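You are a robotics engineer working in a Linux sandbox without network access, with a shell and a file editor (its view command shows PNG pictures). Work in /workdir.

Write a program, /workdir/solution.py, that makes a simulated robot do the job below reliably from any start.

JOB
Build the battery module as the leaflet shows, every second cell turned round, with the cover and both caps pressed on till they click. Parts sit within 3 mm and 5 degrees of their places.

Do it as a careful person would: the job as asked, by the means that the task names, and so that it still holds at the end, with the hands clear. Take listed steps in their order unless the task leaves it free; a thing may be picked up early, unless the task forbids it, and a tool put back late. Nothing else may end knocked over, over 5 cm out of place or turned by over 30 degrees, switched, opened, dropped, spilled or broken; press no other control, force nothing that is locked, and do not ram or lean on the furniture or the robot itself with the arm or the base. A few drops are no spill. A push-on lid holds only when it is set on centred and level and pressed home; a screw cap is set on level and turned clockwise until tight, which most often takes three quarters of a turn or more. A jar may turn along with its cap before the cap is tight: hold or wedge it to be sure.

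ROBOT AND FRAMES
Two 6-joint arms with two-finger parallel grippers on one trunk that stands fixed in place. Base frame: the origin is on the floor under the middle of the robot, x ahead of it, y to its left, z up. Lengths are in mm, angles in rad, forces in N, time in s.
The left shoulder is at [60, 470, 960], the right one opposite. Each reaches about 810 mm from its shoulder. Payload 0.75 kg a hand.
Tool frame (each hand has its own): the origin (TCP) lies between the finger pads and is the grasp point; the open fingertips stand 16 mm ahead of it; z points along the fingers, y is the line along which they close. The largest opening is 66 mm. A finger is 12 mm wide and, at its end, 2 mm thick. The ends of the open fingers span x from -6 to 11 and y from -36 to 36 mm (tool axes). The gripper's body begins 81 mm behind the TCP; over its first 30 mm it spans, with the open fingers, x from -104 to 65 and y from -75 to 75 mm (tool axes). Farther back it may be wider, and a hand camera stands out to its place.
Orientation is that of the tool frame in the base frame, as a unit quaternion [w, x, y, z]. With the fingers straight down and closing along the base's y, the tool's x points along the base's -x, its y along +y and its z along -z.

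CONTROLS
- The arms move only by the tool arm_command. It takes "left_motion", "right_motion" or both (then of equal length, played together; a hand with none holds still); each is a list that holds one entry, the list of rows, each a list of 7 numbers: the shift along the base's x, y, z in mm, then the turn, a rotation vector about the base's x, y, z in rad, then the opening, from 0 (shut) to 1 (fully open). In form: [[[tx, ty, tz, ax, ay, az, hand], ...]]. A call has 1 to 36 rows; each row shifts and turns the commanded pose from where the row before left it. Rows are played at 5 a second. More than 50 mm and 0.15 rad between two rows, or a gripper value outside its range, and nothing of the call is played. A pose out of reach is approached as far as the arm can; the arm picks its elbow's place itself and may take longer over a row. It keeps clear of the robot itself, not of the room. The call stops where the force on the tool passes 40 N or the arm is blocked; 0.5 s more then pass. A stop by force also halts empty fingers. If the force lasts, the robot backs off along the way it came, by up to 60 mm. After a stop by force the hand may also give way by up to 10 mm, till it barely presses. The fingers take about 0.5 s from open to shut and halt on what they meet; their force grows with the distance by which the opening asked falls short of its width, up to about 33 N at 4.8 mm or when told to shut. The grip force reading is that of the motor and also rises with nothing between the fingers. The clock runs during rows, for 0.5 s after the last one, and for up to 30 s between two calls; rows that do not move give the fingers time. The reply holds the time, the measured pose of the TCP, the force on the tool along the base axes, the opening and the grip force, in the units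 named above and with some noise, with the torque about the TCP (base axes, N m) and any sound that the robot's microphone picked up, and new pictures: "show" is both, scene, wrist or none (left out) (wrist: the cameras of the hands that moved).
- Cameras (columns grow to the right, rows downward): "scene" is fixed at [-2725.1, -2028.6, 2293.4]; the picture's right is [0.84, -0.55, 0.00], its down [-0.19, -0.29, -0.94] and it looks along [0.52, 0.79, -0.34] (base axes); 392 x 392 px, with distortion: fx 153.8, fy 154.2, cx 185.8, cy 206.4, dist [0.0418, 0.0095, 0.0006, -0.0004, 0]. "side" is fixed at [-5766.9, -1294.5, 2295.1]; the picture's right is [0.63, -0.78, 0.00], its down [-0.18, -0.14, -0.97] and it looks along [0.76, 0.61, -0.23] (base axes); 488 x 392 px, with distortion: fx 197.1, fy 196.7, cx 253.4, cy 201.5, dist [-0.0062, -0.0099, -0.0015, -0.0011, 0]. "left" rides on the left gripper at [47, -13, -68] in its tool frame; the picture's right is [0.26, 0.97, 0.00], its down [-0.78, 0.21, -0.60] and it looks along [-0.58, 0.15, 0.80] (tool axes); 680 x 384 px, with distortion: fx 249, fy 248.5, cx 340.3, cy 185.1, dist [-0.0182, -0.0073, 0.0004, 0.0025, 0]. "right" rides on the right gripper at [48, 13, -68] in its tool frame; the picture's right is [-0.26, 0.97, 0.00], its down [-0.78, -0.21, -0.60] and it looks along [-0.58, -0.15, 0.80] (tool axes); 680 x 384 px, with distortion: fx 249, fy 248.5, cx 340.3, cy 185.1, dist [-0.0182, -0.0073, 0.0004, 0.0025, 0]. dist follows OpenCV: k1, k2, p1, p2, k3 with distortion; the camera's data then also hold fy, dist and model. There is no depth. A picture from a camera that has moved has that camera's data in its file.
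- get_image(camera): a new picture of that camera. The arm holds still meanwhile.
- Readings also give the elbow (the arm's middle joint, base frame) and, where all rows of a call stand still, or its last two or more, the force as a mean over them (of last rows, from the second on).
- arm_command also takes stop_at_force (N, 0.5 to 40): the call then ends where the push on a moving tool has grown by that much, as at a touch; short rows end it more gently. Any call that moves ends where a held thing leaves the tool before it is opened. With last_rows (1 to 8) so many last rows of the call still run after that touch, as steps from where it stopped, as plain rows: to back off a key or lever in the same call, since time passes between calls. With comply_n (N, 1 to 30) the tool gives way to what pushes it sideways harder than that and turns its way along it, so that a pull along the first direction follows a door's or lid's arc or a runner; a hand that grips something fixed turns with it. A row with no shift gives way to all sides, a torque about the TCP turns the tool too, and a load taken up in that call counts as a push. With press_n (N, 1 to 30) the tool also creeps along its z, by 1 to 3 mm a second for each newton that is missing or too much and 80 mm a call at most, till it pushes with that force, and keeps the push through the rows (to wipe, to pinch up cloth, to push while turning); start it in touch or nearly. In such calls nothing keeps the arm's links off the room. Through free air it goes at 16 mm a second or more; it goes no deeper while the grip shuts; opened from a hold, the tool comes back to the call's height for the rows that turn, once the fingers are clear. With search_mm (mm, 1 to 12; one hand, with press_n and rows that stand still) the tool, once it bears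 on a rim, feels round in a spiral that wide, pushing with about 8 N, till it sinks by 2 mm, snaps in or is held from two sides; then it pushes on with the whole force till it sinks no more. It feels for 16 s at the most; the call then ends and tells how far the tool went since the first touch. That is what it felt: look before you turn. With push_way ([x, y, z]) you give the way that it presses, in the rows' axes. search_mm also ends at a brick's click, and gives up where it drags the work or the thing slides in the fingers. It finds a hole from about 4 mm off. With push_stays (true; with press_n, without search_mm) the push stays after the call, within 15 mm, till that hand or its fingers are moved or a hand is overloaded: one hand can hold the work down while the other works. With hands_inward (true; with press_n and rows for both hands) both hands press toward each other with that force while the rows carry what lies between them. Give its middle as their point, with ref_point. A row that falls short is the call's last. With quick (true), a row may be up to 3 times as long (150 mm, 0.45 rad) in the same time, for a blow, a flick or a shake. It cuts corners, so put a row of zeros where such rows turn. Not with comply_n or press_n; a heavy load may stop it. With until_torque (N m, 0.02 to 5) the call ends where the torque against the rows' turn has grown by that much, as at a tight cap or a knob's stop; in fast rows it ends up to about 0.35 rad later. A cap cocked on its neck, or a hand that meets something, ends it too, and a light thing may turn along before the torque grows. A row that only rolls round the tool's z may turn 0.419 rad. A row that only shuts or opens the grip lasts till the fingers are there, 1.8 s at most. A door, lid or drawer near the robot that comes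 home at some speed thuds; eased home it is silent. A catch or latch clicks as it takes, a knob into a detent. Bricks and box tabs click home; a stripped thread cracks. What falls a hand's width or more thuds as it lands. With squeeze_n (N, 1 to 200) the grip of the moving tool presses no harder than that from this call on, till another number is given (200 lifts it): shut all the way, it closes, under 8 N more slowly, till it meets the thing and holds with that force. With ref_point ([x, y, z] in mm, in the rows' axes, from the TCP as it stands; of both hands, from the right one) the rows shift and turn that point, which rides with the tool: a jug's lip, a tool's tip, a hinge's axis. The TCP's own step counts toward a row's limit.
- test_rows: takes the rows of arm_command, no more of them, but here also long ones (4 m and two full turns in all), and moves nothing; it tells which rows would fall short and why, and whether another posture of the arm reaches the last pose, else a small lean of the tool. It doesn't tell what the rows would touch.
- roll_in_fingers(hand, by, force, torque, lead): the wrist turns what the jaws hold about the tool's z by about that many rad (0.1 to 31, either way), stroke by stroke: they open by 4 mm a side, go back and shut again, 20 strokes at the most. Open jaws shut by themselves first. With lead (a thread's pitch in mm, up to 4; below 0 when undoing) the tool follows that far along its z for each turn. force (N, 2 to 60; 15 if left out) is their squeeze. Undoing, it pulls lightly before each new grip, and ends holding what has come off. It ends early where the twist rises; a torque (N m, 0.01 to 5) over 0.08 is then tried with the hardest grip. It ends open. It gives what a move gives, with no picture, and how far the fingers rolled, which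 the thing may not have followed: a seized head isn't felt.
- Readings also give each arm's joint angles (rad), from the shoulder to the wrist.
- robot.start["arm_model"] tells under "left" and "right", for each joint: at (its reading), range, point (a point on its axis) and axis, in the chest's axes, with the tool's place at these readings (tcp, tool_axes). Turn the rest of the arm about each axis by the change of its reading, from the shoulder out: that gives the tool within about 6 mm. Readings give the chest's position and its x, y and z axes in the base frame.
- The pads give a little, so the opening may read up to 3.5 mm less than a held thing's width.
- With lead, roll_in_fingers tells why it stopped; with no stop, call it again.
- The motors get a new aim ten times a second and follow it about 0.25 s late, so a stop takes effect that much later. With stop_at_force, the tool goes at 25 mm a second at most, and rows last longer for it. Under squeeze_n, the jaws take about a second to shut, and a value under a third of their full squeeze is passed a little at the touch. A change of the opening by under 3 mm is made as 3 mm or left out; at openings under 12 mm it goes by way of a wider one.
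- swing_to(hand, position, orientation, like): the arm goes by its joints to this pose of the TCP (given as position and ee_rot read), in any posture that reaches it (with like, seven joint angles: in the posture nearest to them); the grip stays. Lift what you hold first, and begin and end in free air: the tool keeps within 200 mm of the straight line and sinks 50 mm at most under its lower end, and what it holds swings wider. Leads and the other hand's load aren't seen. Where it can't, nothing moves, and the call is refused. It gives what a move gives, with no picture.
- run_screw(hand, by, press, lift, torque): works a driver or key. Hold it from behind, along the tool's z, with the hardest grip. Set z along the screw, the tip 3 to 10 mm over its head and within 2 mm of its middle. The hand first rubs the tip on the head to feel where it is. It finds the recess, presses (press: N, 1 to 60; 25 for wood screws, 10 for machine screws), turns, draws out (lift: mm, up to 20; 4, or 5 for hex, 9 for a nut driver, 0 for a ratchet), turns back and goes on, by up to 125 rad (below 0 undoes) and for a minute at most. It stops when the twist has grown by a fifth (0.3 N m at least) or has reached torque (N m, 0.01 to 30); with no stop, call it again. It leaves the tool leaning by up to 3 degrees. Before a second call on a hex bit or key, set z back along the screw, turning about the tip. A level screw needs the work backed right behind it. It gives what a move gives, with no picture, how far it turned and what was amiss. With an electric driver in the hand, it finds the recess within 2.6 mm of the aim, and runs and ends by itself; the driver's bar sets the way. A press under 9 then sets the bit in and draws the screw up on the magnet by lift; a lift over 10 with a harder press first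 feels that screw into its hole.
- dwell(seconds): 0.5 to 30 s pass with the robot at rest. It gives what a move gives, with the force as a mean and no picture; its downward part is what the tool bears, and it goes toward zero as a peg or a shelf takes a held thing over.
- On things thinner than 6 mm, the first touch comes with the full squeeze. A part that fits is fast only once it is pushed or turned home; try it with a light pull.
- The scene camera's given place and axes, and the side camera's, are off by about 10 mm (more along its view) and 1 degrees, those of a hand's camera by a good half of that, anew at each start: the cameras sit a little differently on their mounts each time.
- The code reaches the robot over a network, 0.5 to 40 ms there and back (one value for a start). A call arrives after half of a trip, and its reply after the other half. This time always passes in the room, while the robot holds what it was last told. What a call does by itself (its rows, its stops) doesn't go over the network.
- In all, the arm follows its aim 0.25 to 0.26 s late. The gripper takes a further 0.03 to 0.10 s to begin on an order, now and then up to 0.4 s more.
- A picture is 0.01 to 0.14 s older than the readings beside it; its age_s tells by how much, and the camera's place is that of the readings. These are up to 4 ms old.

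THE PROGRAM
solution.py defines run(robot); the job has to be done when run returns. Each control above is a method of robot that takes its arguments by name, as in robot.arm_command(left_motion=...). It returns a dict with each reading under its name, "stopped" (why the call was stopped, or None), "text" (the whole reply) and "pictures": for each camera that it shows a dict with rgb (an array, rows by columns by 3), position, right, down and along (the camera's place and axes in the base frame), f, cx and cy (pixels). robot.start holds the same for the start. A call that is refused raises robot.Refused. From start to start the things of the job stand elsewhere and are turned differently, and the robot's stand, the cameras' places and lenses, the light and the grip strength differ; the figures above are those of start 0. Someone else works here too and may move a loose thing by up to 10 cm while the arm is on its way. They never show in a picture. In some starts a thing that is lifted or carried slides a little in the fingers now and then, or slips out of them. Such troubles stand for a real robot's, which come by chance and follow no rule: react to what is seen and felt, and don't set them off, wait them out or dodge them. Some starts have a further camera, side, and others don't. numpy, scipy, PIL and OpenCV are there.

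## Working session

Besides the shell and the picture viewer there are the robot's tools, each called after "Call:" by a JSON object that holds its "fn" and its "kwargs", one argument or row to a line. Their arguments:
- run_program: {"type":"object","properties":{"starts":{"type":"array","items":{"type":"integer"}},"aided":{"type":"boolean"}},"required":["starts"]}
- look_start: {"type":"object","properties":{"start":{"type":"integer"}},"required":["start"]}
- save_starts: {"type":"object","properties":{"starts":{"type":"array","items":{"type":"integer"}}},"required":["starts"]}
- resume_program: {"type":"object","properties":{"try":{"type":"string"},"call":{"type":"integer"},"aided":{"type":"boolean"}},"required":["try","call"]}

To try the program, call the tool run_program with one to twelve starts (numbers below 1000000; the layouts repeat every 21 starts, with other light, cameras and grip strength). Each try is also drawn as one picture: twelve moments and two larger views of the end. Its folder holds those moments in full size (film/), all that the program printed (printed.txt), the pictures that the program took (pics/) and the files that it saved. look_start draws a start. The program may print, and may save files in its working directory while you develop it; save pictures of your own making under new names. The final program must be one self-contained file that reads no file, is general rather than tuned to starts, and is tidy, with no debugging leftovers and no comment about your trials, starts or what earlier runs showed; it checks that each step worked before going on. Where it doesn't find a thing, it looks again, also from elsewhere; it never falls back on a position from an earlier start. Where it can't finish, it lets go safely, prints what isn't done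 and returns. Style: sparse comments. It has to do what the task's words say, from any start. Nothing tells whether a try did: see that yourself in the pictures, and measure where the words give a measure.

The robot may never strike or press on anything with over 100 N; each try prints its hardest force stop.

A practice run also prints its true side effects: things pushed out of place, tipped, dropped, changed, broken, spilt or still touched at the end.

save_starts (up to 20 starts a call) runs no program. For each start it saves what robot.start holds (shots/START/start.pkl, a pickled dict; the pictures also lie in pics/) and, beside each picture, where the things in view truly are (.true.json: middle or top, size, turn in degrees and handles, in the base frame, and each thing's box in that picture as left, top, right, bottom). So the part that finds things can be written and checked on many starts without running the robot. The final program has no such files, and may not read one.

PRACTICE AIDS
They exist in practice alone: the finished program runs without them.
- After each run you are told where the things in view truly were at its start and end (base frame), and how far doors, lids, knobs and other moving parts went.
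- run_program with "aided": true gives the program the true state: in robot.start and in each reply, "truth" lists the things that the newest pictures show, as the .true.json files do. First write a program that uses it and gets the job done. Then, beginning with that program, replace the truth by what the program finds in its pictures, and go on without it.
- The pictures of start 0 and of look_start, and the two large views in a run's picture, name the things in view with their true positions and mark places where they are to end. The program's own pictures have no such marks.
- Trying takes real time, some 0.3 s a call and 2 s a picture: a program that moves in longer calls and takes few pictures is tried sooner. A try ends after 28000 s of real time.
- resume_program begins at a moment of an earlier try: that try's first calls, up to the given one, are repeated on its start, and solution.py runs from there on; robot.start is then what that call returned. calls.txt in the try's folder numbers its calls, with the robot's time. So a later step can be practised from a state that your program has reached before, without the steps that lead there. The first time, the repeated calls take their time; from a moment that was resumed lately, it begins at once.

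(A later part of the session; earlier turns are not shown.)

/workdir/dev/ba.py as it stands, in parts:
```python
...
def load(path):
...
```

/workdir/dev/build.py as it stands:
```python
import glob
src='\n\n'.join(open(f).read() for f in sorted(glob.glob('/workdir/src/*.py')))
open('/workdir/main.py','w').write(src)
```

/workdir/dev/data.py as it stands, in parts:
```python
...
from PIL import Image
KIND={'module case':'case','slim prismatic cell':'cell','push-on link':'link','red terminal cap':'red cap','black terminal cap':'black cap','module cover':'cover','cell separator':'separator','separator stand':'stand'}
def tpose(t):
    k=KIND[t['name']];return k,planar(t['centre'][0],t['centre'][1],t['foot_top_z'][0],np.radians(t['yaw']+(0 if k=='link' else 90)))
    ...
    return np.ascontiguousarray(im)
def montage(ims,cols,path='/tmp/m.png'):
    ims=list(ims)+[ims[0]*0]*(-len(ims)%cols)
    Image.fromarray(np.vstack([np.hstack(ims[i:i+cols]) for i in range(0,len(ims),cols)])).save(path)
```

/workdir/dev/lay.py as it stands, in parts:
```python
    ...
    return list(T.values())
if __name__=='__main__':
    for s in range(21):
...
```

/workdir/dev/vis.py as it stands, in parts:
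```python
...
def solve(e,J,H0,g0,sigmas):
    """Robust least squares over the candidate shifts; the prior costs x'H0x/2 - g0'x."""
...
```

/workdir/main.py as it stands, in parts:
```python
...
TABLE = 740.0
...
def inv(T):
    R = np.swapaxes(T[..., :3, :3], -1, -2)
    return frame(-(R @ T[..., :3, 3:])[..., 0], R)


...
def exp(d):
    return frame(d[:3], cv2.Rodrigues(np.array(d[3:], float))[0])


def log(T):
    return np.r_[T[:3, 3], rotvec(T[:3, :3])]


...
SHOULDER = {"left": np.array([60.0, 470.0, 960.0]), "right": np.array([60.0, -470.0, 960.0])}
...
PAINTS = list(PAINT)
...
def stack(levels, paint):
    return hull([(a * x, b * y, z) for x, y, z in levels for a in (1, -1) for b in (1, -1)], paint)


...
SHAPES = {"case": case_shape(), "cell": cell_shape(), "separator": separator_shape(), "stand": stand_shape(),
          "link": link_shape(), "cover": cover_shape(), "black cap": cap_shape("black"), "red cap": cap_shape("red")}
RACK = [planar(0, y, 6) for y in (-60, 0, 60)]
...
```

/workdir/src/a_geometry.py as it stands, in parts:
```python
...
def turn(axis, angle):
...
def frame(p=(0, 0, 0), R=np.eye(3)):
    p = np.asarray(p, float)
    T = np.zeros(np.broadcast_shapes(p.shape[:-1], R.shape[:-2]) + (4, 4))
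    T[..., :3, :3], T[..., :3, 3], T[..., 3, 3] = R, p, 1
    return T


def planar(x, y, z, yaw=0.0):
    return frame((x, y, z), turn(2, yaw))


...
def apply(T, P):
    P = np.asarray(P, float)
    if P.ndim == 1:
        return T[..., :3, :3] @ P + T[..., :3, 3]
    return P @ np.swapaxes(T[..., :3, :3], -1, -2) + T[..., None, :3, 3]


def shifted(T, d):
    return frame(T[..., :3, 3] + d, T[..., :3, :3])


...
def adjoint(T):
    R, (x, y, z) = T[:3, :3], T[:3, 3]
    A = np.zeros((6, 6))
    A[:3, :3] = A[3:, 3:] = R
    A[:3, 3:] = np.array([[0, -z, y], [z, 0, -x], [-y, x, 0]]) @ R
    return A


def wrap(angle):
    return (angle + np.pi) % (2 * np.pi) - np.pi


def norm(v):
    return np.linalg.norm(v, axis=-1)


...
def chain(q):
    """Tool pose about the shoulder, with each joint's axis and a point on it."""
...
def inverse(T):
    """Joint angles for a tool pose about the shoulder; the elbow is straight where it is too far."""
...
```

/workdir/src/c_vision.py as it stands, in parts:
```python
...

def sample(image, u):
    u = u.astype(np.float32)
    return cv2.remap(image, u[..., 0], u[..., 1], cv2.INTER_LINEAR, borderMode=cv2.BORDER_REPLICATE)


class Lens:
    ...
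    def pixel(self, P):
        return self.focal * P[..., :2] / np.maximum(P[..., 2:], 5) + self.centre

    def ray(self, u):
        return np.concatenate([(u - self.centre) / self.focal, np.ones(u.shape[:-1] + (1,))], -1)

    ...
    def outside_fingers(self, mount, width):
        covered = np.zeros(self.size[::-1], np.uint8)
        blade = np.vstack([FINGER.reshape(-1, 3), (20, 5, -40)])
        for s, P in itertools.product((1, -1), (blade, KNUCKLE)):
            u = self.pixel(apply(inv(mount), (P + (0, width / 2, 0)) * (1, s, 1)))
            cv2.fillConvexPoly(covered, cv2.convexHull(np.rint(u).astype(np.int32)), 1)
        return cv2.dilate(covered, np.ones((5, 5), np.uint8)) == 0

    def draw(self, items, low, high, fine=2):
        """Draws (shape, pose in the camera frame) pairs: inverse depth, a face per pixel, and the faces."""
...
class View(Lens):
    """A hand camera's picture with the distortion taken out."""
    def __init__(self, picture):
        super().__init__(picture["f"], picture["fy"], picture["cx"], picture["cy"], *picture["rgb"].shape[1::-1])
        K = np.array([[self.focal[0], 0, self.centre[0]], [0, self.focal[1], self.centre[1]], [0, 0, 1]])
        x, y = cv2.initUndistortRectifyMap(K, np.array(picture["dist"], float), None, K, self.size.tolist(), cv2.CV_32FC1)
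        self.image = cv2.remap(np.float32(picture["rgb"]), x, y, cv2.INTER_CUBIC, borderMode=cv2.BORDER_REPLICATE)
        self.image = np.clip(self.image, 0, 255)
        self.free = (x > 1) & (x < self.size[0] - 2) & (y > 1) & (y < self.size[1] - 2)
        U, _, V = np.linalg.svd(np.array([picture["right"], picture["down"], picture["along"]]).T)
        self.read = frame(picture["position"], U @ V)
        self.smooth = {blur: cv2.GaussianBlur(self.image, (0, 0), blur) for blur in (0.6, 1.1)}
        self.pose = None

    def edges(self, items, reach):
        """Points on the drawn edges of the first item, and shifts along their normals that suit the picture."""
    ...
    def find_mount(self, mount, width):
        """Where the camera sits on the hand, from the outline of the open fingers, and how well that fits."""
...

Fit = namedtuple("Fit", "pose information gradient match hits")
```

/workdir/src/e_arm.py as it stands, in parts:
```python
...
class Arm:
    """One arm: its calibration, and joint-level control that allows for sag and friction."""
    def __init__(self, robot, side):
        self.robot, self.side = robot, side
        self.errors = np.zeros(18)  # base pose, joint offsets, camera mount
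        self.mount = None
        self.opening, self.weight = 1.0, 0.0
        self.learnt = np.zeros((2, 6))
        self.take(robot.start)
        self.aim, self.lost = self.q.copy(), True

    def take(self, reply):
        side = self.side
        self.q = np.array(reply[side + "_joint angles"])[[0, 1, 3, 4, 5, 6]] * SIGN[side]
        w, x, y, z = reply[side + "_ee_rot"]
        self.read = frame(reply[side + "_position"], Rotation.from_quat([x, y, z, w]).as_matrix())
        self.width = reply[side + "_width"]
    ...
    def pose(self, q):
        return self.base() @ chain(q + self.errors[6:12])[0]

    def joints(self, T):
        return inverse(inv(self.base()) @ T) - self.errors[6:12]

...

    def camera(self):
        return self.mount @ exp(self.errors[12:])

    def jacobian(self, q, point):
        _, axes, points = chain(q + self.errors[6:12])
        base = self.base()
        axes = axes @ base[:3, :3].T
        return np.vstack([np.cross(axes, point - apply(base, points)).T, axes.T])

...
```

```bash
cd /workdir && python3 - <<'E'
s=open('src/c_vision.py').read()
s=s.replace('''        self.pose = None

''','''        self.hues, self.pose = classify(self.smooth[0.6], self.free), None

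    def agreement(self, items):
        """Shares of the first item: in plain view, coloured as drawn, and showing the bare mat."""
        shape, T = items[0]
        window = self.window(shape, T, 0)
        if window is None:
            return 0.0, 0.0, 0.0
        low, high = window
        _, index, faces = self.draw(items, low, high, 1)
        area = np.s_[low[1]:high[1], low[0]:high[0]]
        own = (faces[index, 0] == 0) & self.free[area]
        if own.sum() < 40:
            return 0.0, 0.0, 0.0
        whole = cv2.contourArea(cv2.convexHull(np.float32(self.pixel(apply(T, shape.vertices)))))
        hues = self.hues[area][own]
        return own.sum() / whole, SUITS[faces[index[own], 1].astype(int), hues].mean(), (hues == GREEN).mean()

''')
s=s.replace('''def sample(image, u):''','''GREEN, BLUE, RED, ORANGE, YELLOW, DARK, GREY, WHITE = range(8)
SUITS = np.zeros((len(PAINTS), 8))
for paints, hues in (("mat", {GREEN: 1}), ("blue", {BLUE: 1}), ("red", {RED: 1}), ("yellow", {YELLOW: 1}),
                     ("wood orange copper", {ORANGE: 1}), ("black ring hole", {DARK: 1, GREY: 0.4}),
                     ("white", {WHITE: 1, GREY: 0.5}), ("vent steel case floor", {GREY: 1, WHITE: 0.7, DARK: 0.6}),
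                     ("cover handle", {GREY: 1, DARK: 0.9}), ("pit", {GREEN: 1, DARK: 1, GREY: 1, ORANGE: 0.6})):
    SUITS[np.ix_([PAINTS.index(paint) for paint in paints.split()], list(hues))] = list(hues.values())


def classify(image, free):
    hue, saturation, value = cv2.split(cv2.cvtColor(image / 255, cv2.COLOR_RGB2HSV))
    tinted = saturation * value > 0.055
    mat = tinted & (hue > 120) & (hue < 178) & (saturation > 0.28)
    level = np.median(value[mat & free]) if (mat & free).sum() > 1500 else 0.53
    strong = tinted & (saturation > 0.4)
    return np.uint8(np.select(
        [mat, strong & (hue > 190) & (hue < 240), strong & ((hue < 13) | (hue > 335)), strong & (hue < 39),
         strong & (hue < 72), value < 0.58 * level, value < min(1.35 * level, 0.88)], range(7), WHITE))


def sample(image, u):''')
s=s.replace('''Fit = namedtuple("Fit", "pose information gradient match hits")
''','''Fit = namedtuple("Fit", "pose information gradient match hits")
''')
open('src/c_vision.py','w').write(s)
s=open('src/e_arm.py').read()
s=s.replace("# base pose, joint offsets, camera mount","# base pose, joint offsets, tool pose")
s=s.replace("chain(q + self.errors[6:12])[0]\n\n    def joints","chain(q + self.errors[6:12])[0] @ exp(self.errors[12:])\n\n    def joints")
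s=s.replace("inverse(inv(self.base()) @ T)","inverse(inv(self.base()) @ T @ inv(exp(self.errors[12:])))")
s=s.replace('''    def camera(self):
        return self.mount @ exp(self.errors[12:])

''','')
s=s.replace('''        self.mount = None
''','')
s=s.replace('''        self.aim, self.lost = self.q.copy(), True

    def take''','''        self.aim, self.lost = self.q.copy(), True
        self.held = None
        view = View(robot.start["pictures"][side])
        self.told_mount = inv(self.read) @ view.read
        self.mount, self.mount_match = view.find_mount(self.told_mount, self.width)

    def take''')
open('src/e_arm.py','w').write(s)
E
cat > src/d_search.py <<'E'
# ---------------------------------------------------------------- searching a picture

# Per kind: how many there are, the grid step of the search, and the hues that must be near.
KINDS = {"case": (1, 7, [ORANGE]), "rack": (1, 7, [YELLOW]), "cover": (1, 7, [RED, WHITE]), "cell": (4, 5, [BLUE]),
         "separator": (3, 4, [YELLOW]), "stand": (1, 7, [ORANGE]), "link": (3, 3, [ORANGE]),
         "red cap": (1, 3, [RED]), "black cap": (1, 3, [DARK])}
HEIGHT = {"case": 8.0, "separator": 6.0}
AREA = np.array([(170.0, -850.0), (950.0, 750.0)])
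BEARINGS, ELEVATIONS = 16, np.radians([30, 52, 75])


def rest_pose(kind, rest):
    """A part's pose over the table's origin: rest 0 is upright."""
    return planar(0, 0, TABLE + HEIGHT.get(kind, 0.0))


@lru_cache(None)
def templates(kind, rest):
    """For each way of looking at a part: points on it and just beside it, and the hues that suit them."""
    shape, T = SHAPES[kind], rest_pose(kind, rest)
    middle, size = apply(T, shape.middle), norm(shape.high - shape.low)
    lens, rng = Lens(36000 / size, 36000 / size, 80, 80, 160, 160), np.random.default_rng(0)
    rim = int(np.clip(600 / size, 4, 14))
    beside = np.where(SUITS[np.unique(shape.paints[shape.paints != PAINTS.index("pit")])].max(0) > 0.5, 0.1, 0.5)
    beside[GREEN] = 1
    points, suits = [], []
    for bearing, elevation in itertools.product(np.arange(BEARINGS) * 2 * np.pi / BEARINGS, ELEVATIONS):
        R = turn(2, bearing) @ turn(1, -np.pi / 2 - elevation)
        camera = frame(middle - 300 * R[:, 2], R)
        depth, index, faces = lens.draw([(shape, inv(camera) @ T)], (0, 0), (160, 160), 1)
        paint = faces[index, 1].astype(int)
        weight = (paint > 0) / np.sqrt(np.bincount(paint.ravel())[paint] + 200)
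        inside = rng.choice(paint.size, 72, p=weight.ravel() / weight.sum())
        gap = cv2.distanceTransform(np.uint8(paint == 0), cv2.DIST_L2, 3)
        outside = rng.choice(np.flatnonzero((gap > 0.6 * rim) & (gap <= rim)), 48)
        depth = np.where(paint > 0, depth, cv2.dilate(depth, np.ones((2 * rim + 3,) * 2, np.uint8)))
        order = rng.permutation(120)
        chosen = np.r_[inside, outside][order]
        u = np.c_[chosen % 160, chosen // 160].astype(float)
        points.append(apply(camera, lens.ray(u) / depth.ravel()[chosen, None]))
        suits.append(np.vstack([SUITS[paint.ravel()[inside]], np.tile(beside, (48, 1))])[order])
    return np.float32(points), np.float32(suits)


def score(view, hues, kind, rest, places, count):
    """How well the hues (8: hidden) suit a part at each of these places (x, y, yaw)."""
    points, suits = templates(kind, rest)
    suits = np.dstack([suits, np.full(suits.shape[:2], 0.42, np.float32)])
    to_camera, scores = np.float32(inv(view.pose)), []
    for part in np.array_split(np.float32(places), len(places) * count // 200000 + 1):
        d = view.pose[:2, 3] - part[:, :2]
        bearing = np.rint((np.arctan2(d[:, 1], d[:, 0]) - part[:, 2]) * BEARINGS / 2 / np.pi).astype(int) % BEARINGS
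        elevation = np.arctan2(view.pose[2, 3] - TABLE - 30, norm(d))
        way = bearing * len(ELEVATIONS) + np.abs(elevation[:, None] - ELEVATIONS).argmin(1)
        T = to_camera @ np.float32(frame(np.c_[part[:, :2], np.zeros(len(part))], turn(2, part[:, 2])))
        u = np.clip(np.rint(view.pixel(apply(T, points[way, :count]))), 0, view.size - 1).astype(int)
        scores.append(suits[way[:, None], np.arange(count), hues[u[..., 1], u[..., 0]]].mean(1))
    return np.concatenate(scores)


def search(view, free, kind, rest=0):
    """Likely poses of a part in the free pixels, best first."""
    shape, (_, step, needed), T = SHAPES[kind], KINDS[kind], rest_pose(kind, rest)
    hues = np.where(free, view.hues, 8)
    hues[[0, -1]] = hues[:, [0, -1]] = 8
    grid = np.stack(np.meshgrid(*(np.arange(*AREA[:, k], step) for k in (0, 1)), indexing="ij"), -1)
    P = apply(inv(view.pose), np.dstack([grid, np.full(grid.shape[:2], apply(T, shape.middle)[2])]))
    u = np.clip(np.rint(view.pixel(P)), 0, view.size - 1).astype(int)
    seen = np.where((P[..., 2] > 40) & (norm(P) < 750), hues[u[..., 1], u[..., 0]], 8)
    size = norm((shape.high - shape.low)[:2])
    seeds = cv2.dilate(np.uint8((seen != GREEN) & (seen != 8)), np.ones((3, 3), np.uint8)) > 0
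    for hue in needed + [GREEN]:
        seeds &= cv2.blur(np.float32(seen == hue), (int(size / step) + 3,) * 2) > (0.1 if hue == GREEN else 0.008)
    if not seeds.any():
        return []
    sweep = 2 * np.pi / shape.turns if shape.turns else 0.1
    yaws = np.arange(-0.4, 0.41, 0.1) if kind == "case" else np.arange(0, sweep, 2.2 * step / size)
    places = np.array([np.c_[grid[seeds], np.full(seeds.sum(), yaw)] for yaw in yaws]).reshape(-1, 3)
    places = places[np.argsort(-score(view, hues, kind, rest, places, 16))[:4000]]
    scores, found = score(view, hues, kind, rest, places, 120), []
    while len(found) < 6 and scores.max() > 0.62:
        place = places[scores.argmax()]
        for scale in (0.6, 0.3):
            near = place + np.mgrid[-2:3, -2:3, -2:3].reshape(3, -1).T * scale * np.array([step, step, 1.6 * step / size])
            fine = score(view, hues, kind, rest, near, 120)
            place = near[fine.argmax()]
        found.append((fine.max(), planar(place[0], place[1], 0, place[2] * (shape.turns > 0)) @ T))
        scores[norm(places[:, :2] - place[:2]) < max(18, 0.3 * size)] = 0
    return sorted(found, key=lambda f: -f[0])
E
cat > src/f_world.py <<'E'
# ---------------------------------------------------------------- what is where

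Sighting = namedtuple("Sighting", "arm q thing pose information gradient")
ARM_SPREAD = np.array([5, 5, 5, 0.012, 0.012, 0.004, 0.015, 0.015, 0.015, 0.05, 0.05, 0.05,
                       0.7, 0.7, 0.7, 0.005, 0.005, 0.005])
ON_TABLE = np.array([300, 300, 0.1, 0.001, 0.001, 3])
NOISE = np.diag(np.array([0.25, 0.25, 0.3, 0.003, 0.003, 0.002]) ** 2)
MAP_STEP = 5.0


class Thing:
    """A part at rest. Once it has moved, a new Thing stands for it."""

    def __init__(self, kind, pose, spread=ON_TABLE, loose=True):
        self.kind, self.shape, self.loose = kind, SHAPES[kind], loose
        self.pose = self.anchor = pose
        self.prior = np.diag(np.asarray(spread, float) ** -2.0)
        if loose:
            A = np.kron(np.eye(2), pose[:3, :3])
            self.prior = A.T @ self.prior @ A
        self.index, self.seen, self.last_seen = None, 0.0, -1


class World:
    def __init__(self, arms):
        self.arms, self.things, self.past, self.sightings = arms, [], [], []
        self.covariance = np.diag(np.tile(ARM_SPREAD, len(arms)) ** 2)
        self.looks, self.built = 0, []
        self.grid = np.stack(np.meshgrid(*(np.arange(*AREA[:, k], MAP_STEP) for k in (0, 1)), indexing="ij"), -1)
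        self.mat = np.zeros(self.grid.shape[:2])

    def add(self, thing):
        thing.index = len(self.covariance)
        self.covariance = np.pad(self.covariance, (0, 6))
        self.covariance[-6:, -6:] = np.linalg.inv(thing.prior)
        self.things.append(thing)
        return thing

    def remove(self, thing):
        if thing in self.things:
            self.things.remove(thing)
            self.past.append(thing)

    def all(self, kind):
        return [thing for thing in self.things if thing.kind == kind]

    def lacking(self):
        """The kinds of which a part has not been found."""
        have = [t.kind for t in self.things] + [arm.held.kind for arm in self.arms if arm.held]
        if "stand" not in have and "separator" not in have:
            return [k for k in KINDS if have.count(k) < KINDS[k][0] and k not in ("stand", "separator")]
        return [k for k in KINDS if have.count(k) < KINDS[k][0] and k != "rack"]

    def linearise(self, arm, q, pose):
        """A pose as the camera has it, and how that changes with the arm's errors."""
        tool, base = arm.pose(q), arm.base()
        J = np.c_[adjoint(base), arm.jacobian(q, np.zeros(3)), adjoint(tool)]
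        first = 18 * self.arms.index(arm)
        return inv(tool @ arm.mount) @ pose, -adjoint(inv(pose)) @ J, np.arange(first, first + 18)

    def adjust(self, rounds):
        """Bundle adjustment of the arms' errors and the things' poses."""
        things = self.things + self.past
        for _ in range(rounds):
            H, g = np.zeros_like(self.covariance), np.zeros(len(self.covariance))
            for i, arm in enumerate(self.arms):
                own = np.arange(18 * i, 18 * i + 18)
                H[own, own], g[own] = ARM_SPREAD ** -2.0, -arm.errors * ARM_SPREAD ** -2.0
            for thing in things:
                own = slice(thing.index, thing.index + 6)
                H[own, own], g[own] = thing.prior, thing.prior @ log(inv(thing.pose) @ thing.anchor)
            for s in self.sightings:
                pose, J, columns = self.linearise(s.arm, s.q, s.thing.pose)
                J, columns = np.c_[J, np.eye(6)], np.r_[columns, s.thing.index + np.arange(6)]
                r = log(inv(pose) @ s.pose) + s.gradient
                w = 1 / (1 + r @ s.information @ r / 30) if s not in self.fresh else 1
                H[np.ix_(columns, columns)] += w * J.T @ s.information @ J
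                g[columns] += w * J.T @ s.information @ r
            self.covariance, self.fresh = np.linalg.inv(H), []
            step = self.covariance @ g
            for i, arm in enumerate(self.arms):
                arm.errors = arm.errors + step[18 * i:18 * i + 18]
            for thing in things:
                thing.pose = thing.pose @ exp(step[thing.index:thing.index + 6])

    def scene(self, arm, view, without=None):
        items = [(t.shape, inv(view.pose) @ t.pose) for t in self.things if t is not without]
        return items + ([(arm.held.shape, inv(arm.mount) @ arm.held.pose)] if arm.held else [])

    def measure(self, arm, view, thing, start=None):
        """Fits a thing to the picture and keeps the sighting if it is good."""
        expected, J, columns = self.linearise(arm, view.q, thing.pose)
        J, columns = np.c_[J, np.eye(6)], np.r_[columns, thing.index + np.arange(6)]
        spread = 2 * J @ self.covariance[np.ix_(columns, columns)] @ J.T + 4 * NOISE
        doubt = np.sqrt(np.trace(spread[:3, :3])) * view.focal[0] / norm(apply(expected, thing.shape.middle))
        reaches = (7, 3, 3) if start is not None else (5, 3) if doubt < 2 else (10, 5, 3) if doubt < 6 else (24, 12, 6, 3)
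        others = self.scene(arm, view, thing)
        fit = view.fit(thing.shape, expected, spread, others, reaches, start)
        if fit is None or fit.match < 0.55 or fit.hits < 12:
            return False
        shown, alike, _ = view.agreement([(thing.shape, fit.pose)] + others)
        if shown < 0.15 or alike < 0.6:
            return False
        H = fit.information / 2
        soft = np.linalg.solve(np.eye(6) + H @ NOISE, H)
        offset = np.linalg.solve(H + 1e-3 * np.linalg.inv(spread), fit.gradient / 2)
        self.sightings.append(Sighting(arm, view.q, thing, fit.pose, (soft + soft.T) / 2, offset))
        self.fresh.append(self.sightings[-1])
        thing.seen, thing.last_seen = thing.seen + fit.match * min(shown, 0.8), self.looks
        return True

    def observe(self, arm, view):
        """Checks the known things against a picture, and searches it for those that are lacking."""
        self.looks, self.fresh = self.looks + 1, []
        view.pose = arm.pose(view.q) @ arm.mount
        gone = []
        for thing in sorted(self.things, key=lambda t: -norm(t.shape.high - t.shape.low)):
            items = [(thing.shape, inv(view.pose) @ thing.pose)] + self.scene(arm, view, thing)
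            shown, alike, bare = view.agreement(items)
            if shown < 0.2 or norm(items[0][1][:3, 3]) > 620:
                continue
            before = self.covariance[18 * self.arms.index(arm) + 11, 18 * self.arms.index(arm) + 11]
            if self.measure(arm, view, thing):
                if before > 0.01 ** 2:
                    self.adjust(2)
                    view.pose = arm.pose(view.q) @ arm.mount
            elif shown > 0.45 and bare > 0.3 and thing.loose and thing.kind != "case":
                gone.append(thing)
        for thing in gone:
            self.remove(thing)
        if self.fresh:
            self.adjust(2)
        view.pose = arm.pose(view.q) @ arm.mount
        for kind in self.lacking():
            self.discover(arm, view, kind)
        self.map(arm, view)

    def unexplained(self, arm, view):
        _, index, _ = view.draw(self.scene(arm, view), (0, 0), view.size, 1)
        return view.free & (cv2.dilate(np.uint8(index > 0), np.ones((3, 3), np.uint8)) == 0)

    def discover(self, arm, view, kind):
        for quality, pose in search(view, self.unexplained(arm, view), kind):
            if quality < 0.74 or kind not in self.lacking():
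                return
            parts = [Thing(kind, pose)]
            if kind == "rack":
                parts = [Thing("stand", pose)] + [Thing("separator", pose @ T) for T in RACK]
                fit = view.fit(SHAPES[kind], inv(view.pose) @ pose, np.diag([10, 10, 5, 0.03, 0.03, 0.1]) ** 2,
                               self.scene(arm, view), (10, 5, 3))
                if fit is None or fit.match < 0.6:
                    continue
                for part in parts:
                    part.start = fit.pose @ inv(pose) @ part.pose
            if any(norm((t.pose - p.pose)[:2, 3]) < 22 for t in self.things for p in parts if t.kind != "stand"):
                continue
            for part in parts:
                self.add(part)
            if sum(self.measure(arm, view, p, getattr(p, "start", inv(view.pose) @ p.pose)) for p in parts) > len(parts) / 2:
                self.adjust(2)
                view.pose = arm.pose(view.q) @ arm.mount
            else:
                for part in parts:
                    self.remove(part)

    def map(self, arm, view):
        """Tallies where the bare mat shows."""
        P = apply(inv(view.pose), np.dstack([self.grid, np.full(self.mat.shape, TABLE)]))
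        u = np.rint(view.pixel(P)).astype(int)
        inside = (P[..., 2] > 40) & (norm(P) < 750) & ((u >= 0) & (u < view.size)).all(-1)
        x, y = u[inside].T
        self.mat[inside] += self.unexplained(arm, view)[y, x] * np.where(view.hues[y, x] == GREEN, 1, -0.5)
E
python3 - <<'E'
s=open('/workdir/src/e_arm.py').read()
s=s.replace('''    def jacobian(self''','''    def view(self):
        view = View(self.reply["pictures"][self.side])
        view.free &= view.outside_fingers(self.mount, self.width)
        view.q = inverse(shifted(view.read @ inv(self.told_mount), -SHOULDER[self.side]))
        return view

    def jacobian(self''')
open('/workdir/src/e_arm.py','w').write(s)
s=open('/workdir/src/f_world.py').read()
s=s.replace("if s not in self.fresh else 1","if i < self.settled else 1").replace("for s in self.sightings:","for i, s in enumerate(self.sightings):")
s=s.replace("self.covariance, self.fresh = np.linalg.inv(H), []","self.covariance, self.settled = np.linalg.inv(H), len(self.sightings)")
s=s.replace("        self.fresh.append(self.sightings[-1])\n","").replace("self.looks, self.fresh = self.looks + 1, []","self.looks += 1").replace("if self.fresh:","if self.settled < len(self.sightings):").replace("self.looks, self.built = 0, []","self.looks, self.settled = 0, 0")
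open('/workdir/src/f_world.py','w').write(s)
E
python3 dev/build.py && cat > dev/t_survey.py <<'E'
from data import *
class R: pass
def report(W,truth):
    tr=[tpose(t) for t in truth if t['name'] in KIND];pairs=[];extra=[]
    for t in W.things:
        c=[(norm((T-t.pose)[:2,3]),i) for i,(k,T) in enumerate(tr) if k==t.kind]
        if c and min(c)[0]<35: pairs.append((t,tr[min(c)[1]][1],min(c)[1]))
        else: extra.append((t.kind,t.pose[:2,3].round(),round(t.seen,1)))
    A=np.array([t.pose[:2,3] for t,T,i in pairs]);B=np.array([T[:2,3] for t,T,i in pairs]);a,b=A-A.mean(0),B-B.mean(0)
    th=np.arctan2((a[:,0]*b[:,1]-a[:,1]*b[:,0]).sum(),(a*b).sum());r=a@turn(2,th)[:2,:2].T-b
    ye=[np.degrees(wrap((log(inv(T)@t.pose)[5]+th)*t.shape.turns)/max(t.shape.turns,1)) for t,T,i in pairs]
    return f'found {len(pairs)} miss {[(k,T[:2,3]) for i,(k,T) in enumerate(tr) if i not in [p[2] for p in pairs]]} extra {extra} maxerr {norm(r).max():.1f} rms {np.sqrt((r*r).mean()):.2f} yaw {np.abs(ye).max():.1f} minseen {min(t.seen for t in W.things):.1f}'
if __name__=='__main__':
  for s in map(int,sys.argv[1:]):
    st,views,_=pickle.load(open(f'/workdir/runs/009_start{s}/log.pkl','rb'));r=R();r.start=st;t0=time.time()
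    A={h:Arm(r,h) for h in SHOULDER};W=World(list(A.values()));truth={}
    for h,rep in views:
        a=A[h];a.take(rep);n=set(W.things);W.observe(a,a.view())
        for t in rep['truth']: truth[(t['name'],tuple(t['centre']))]=t
        if os.environ.get('V'): print(h[0],'+',[t.kind for t in W.things if t not in n],'-',[t.kind for t in n if t not in W.things],len(W.sightings),round(time.time()-t0,1))
    print(s,report(W,truth.values()),'past',len(W.past),f'{time.time()-t0:.1f}s')
    if os.environ.get('V'):
        for a in A.values(): print(a.errors*np.r_[1,1,1,[1e3]*9,1,1,1,1e3,1e3,1e3])
        Image.fromarray(np.uint8(np.clip(128+W.mat*40,0,255))[::-1,::-1]).resize((960,468)).save('/tmp/m.png')
E
cd dev && V=1 python3 t_survey.py 10
```

```text
l + [] - [] 0 0.4
l + ['cell', 'red cap'] - [] 2 1.2
l + ['case', 'cell', 'cell', 'link'] - [] 6 2.3
l + ['cover'] - [] 12 2.9
l + ['black cap'] - [] 18 3.4
l + [] - [] 21 3.6
l + [] - [] 27 3.9
r + ['link'] - [] 28 4.0
r + ['stand', 'separator', 'separator', 'separator', 'link'] - [] 33 4.5
r + ['cell'] - [] 39 5.1
r + [] - [] 48 5.6
r + [] - [] 55 5.9
r + [] - [] 62 6.2
r + [] - [] 71 6.5
10 found 15 miss [] extra [] maxerr 1.3 rms 0.45 yaw 1.0 minseen 1.3 past 2 6.5s
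[ -1.79  -0.66   1.22   4.12   5.76  -0.87 -12.28  -5.63  -2.28  31.69  -4.27  34.24   0.16   0.45   0.04   0.87  -2.74   0.34]
[  1.82   0.68   1.27  -1.61   0.13  -0.2   -2.85   2.92  -0.32  -1.03  23.44 -68.82  -0.97   1.16  -0.93   1.77  -1.67  -0.69]
```

```bash
cd /workdir/dev && (python3 t_survey.py 4 8 9 > /tmp/a.txt & python3 t_survey.py 14 19 > /tmp/b.txt; wait; cat /tmp/a.txt /tmp/b.txt)
```

```text
4 found 15 miss [] extra [] maxerr 1.5 rms 0.56 yaw 0.4 minseen 2.2 past 2 7.2s
8 found 15 miss [] extra [] maxerr 1.2 rms 0.49 yaw 0.8 minseen 1.5 past 9 7.4s
9 found 15 miss [] extra [] maxerr 1.3 rms 0.52 yaw 0.9 minseen 0.6 past 5 5.8s
14 found 15 miss [] extra [] maxerr 1.8 rms 0.73 yaw 0.5 minseen 1.3 past 1 6.8s
19 found 14 miss [('black cap', array([688., 250.]))] extra [] maxerr 2.2 rms 0.69 yaw 0.9 minseen 1.5 past 11 7.1s
```

View /tmp/m.png

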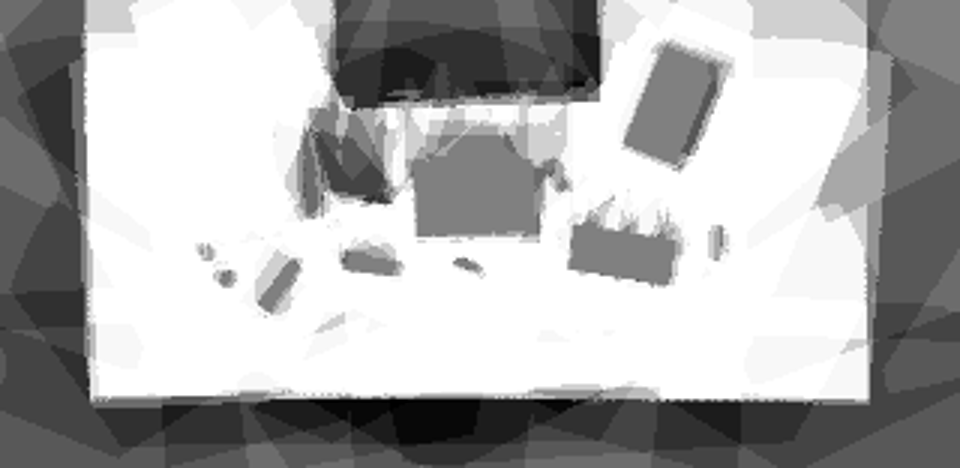

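```bash
cd /workdir/dev
python3 - <<'E'
from data import *
import glob
S=set()
for f in glob.glob('/workdir/runs/009*/log.pkl')+glob.glob('/workdir/runs/006*/log.pkl'):
    L=pickle.load(open(f,'rb'))[1]
    for l in L:
        r=[x for x in l if isinstance(x,dict)][0]
        for t in r['truth']:
            if t['name'] not in KIND: S.add((f[14:26],str({k:v for k,v in t.items() if k!='box'})))
for s in sorted(S): print(s)
E
cat > /tmp/x.py <<'E'
import sys; sys.path.insert(0,'/workdir/dev')
from t_survey import *
ims=[]
for s in (4,9,14,19):
    st,views,_=pickle.load(open(f'/workdir/runs/009_start{s}/log.pkl','rb'));r=R();r.start=st
    A={h:Arm(r,h) for h in SHOULDER};W=World(list(A.values()))
    for h,rep in views: a=A[h];a.take(rep);W.observe(a,a.view())
    ims.append(np.array(Image.fromarray(np.uint8(np.clip(128+W.mat*40,0,255))[::-1,::-1]).resize((640,312))))
    pickle.dump((W.mat,[(t.kind,t.pose) for t in W.things]),open(f'/tmp/mat{s}.pkl','wb'))
montage(ims,2)
E
python3 /tmp/x.py
```

```text
('006_start13/', "{'name': 'leaflet', 'centre': [755.0, -182.0, 873.0], 'size': [420.0, 193.0, 265.0], 'yaw': -91.0, 'tilt': 0, 'foot_top_z': [740.0, 1005.0]}")
('006_start15/', "{'name': 'leaflet', 'centre': [781.0, -69.0, 873.0], 'size': [420.0, 193.0, 265.0], 'yaw': -85.0, 'tilt': 0, 'foot_top_z': [740.0, 1005.0]}")
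('009_start14/', "{'name': 'leaflet', 'centre': [816.0, -161.0, 873.0], 'size': [420.0, 193.0, 265.0], 'yaw': -95.0, 'tilt': 0, 'foot_top_z': [740.0, 1005.0]}")
('009_start4/l', "{'name': 'leaflet', 'centre': [815.0, -9.0, 873.0], 'size': [420.0, 193.0, 265.0], 'yaw': -90.0, 'tilt': 0, 'foot_top_z': [740.0, 1005.0]}")
('009_start8/l', "{'name': 'leaflet', 'centre': [839.0, -92.0, 873.0], 'size': [420.0, 193.0, 265.0], 'yaw': -85.0, 'tilt': 0, 'foot_top_z': [740.0, 1005.0]}")
```

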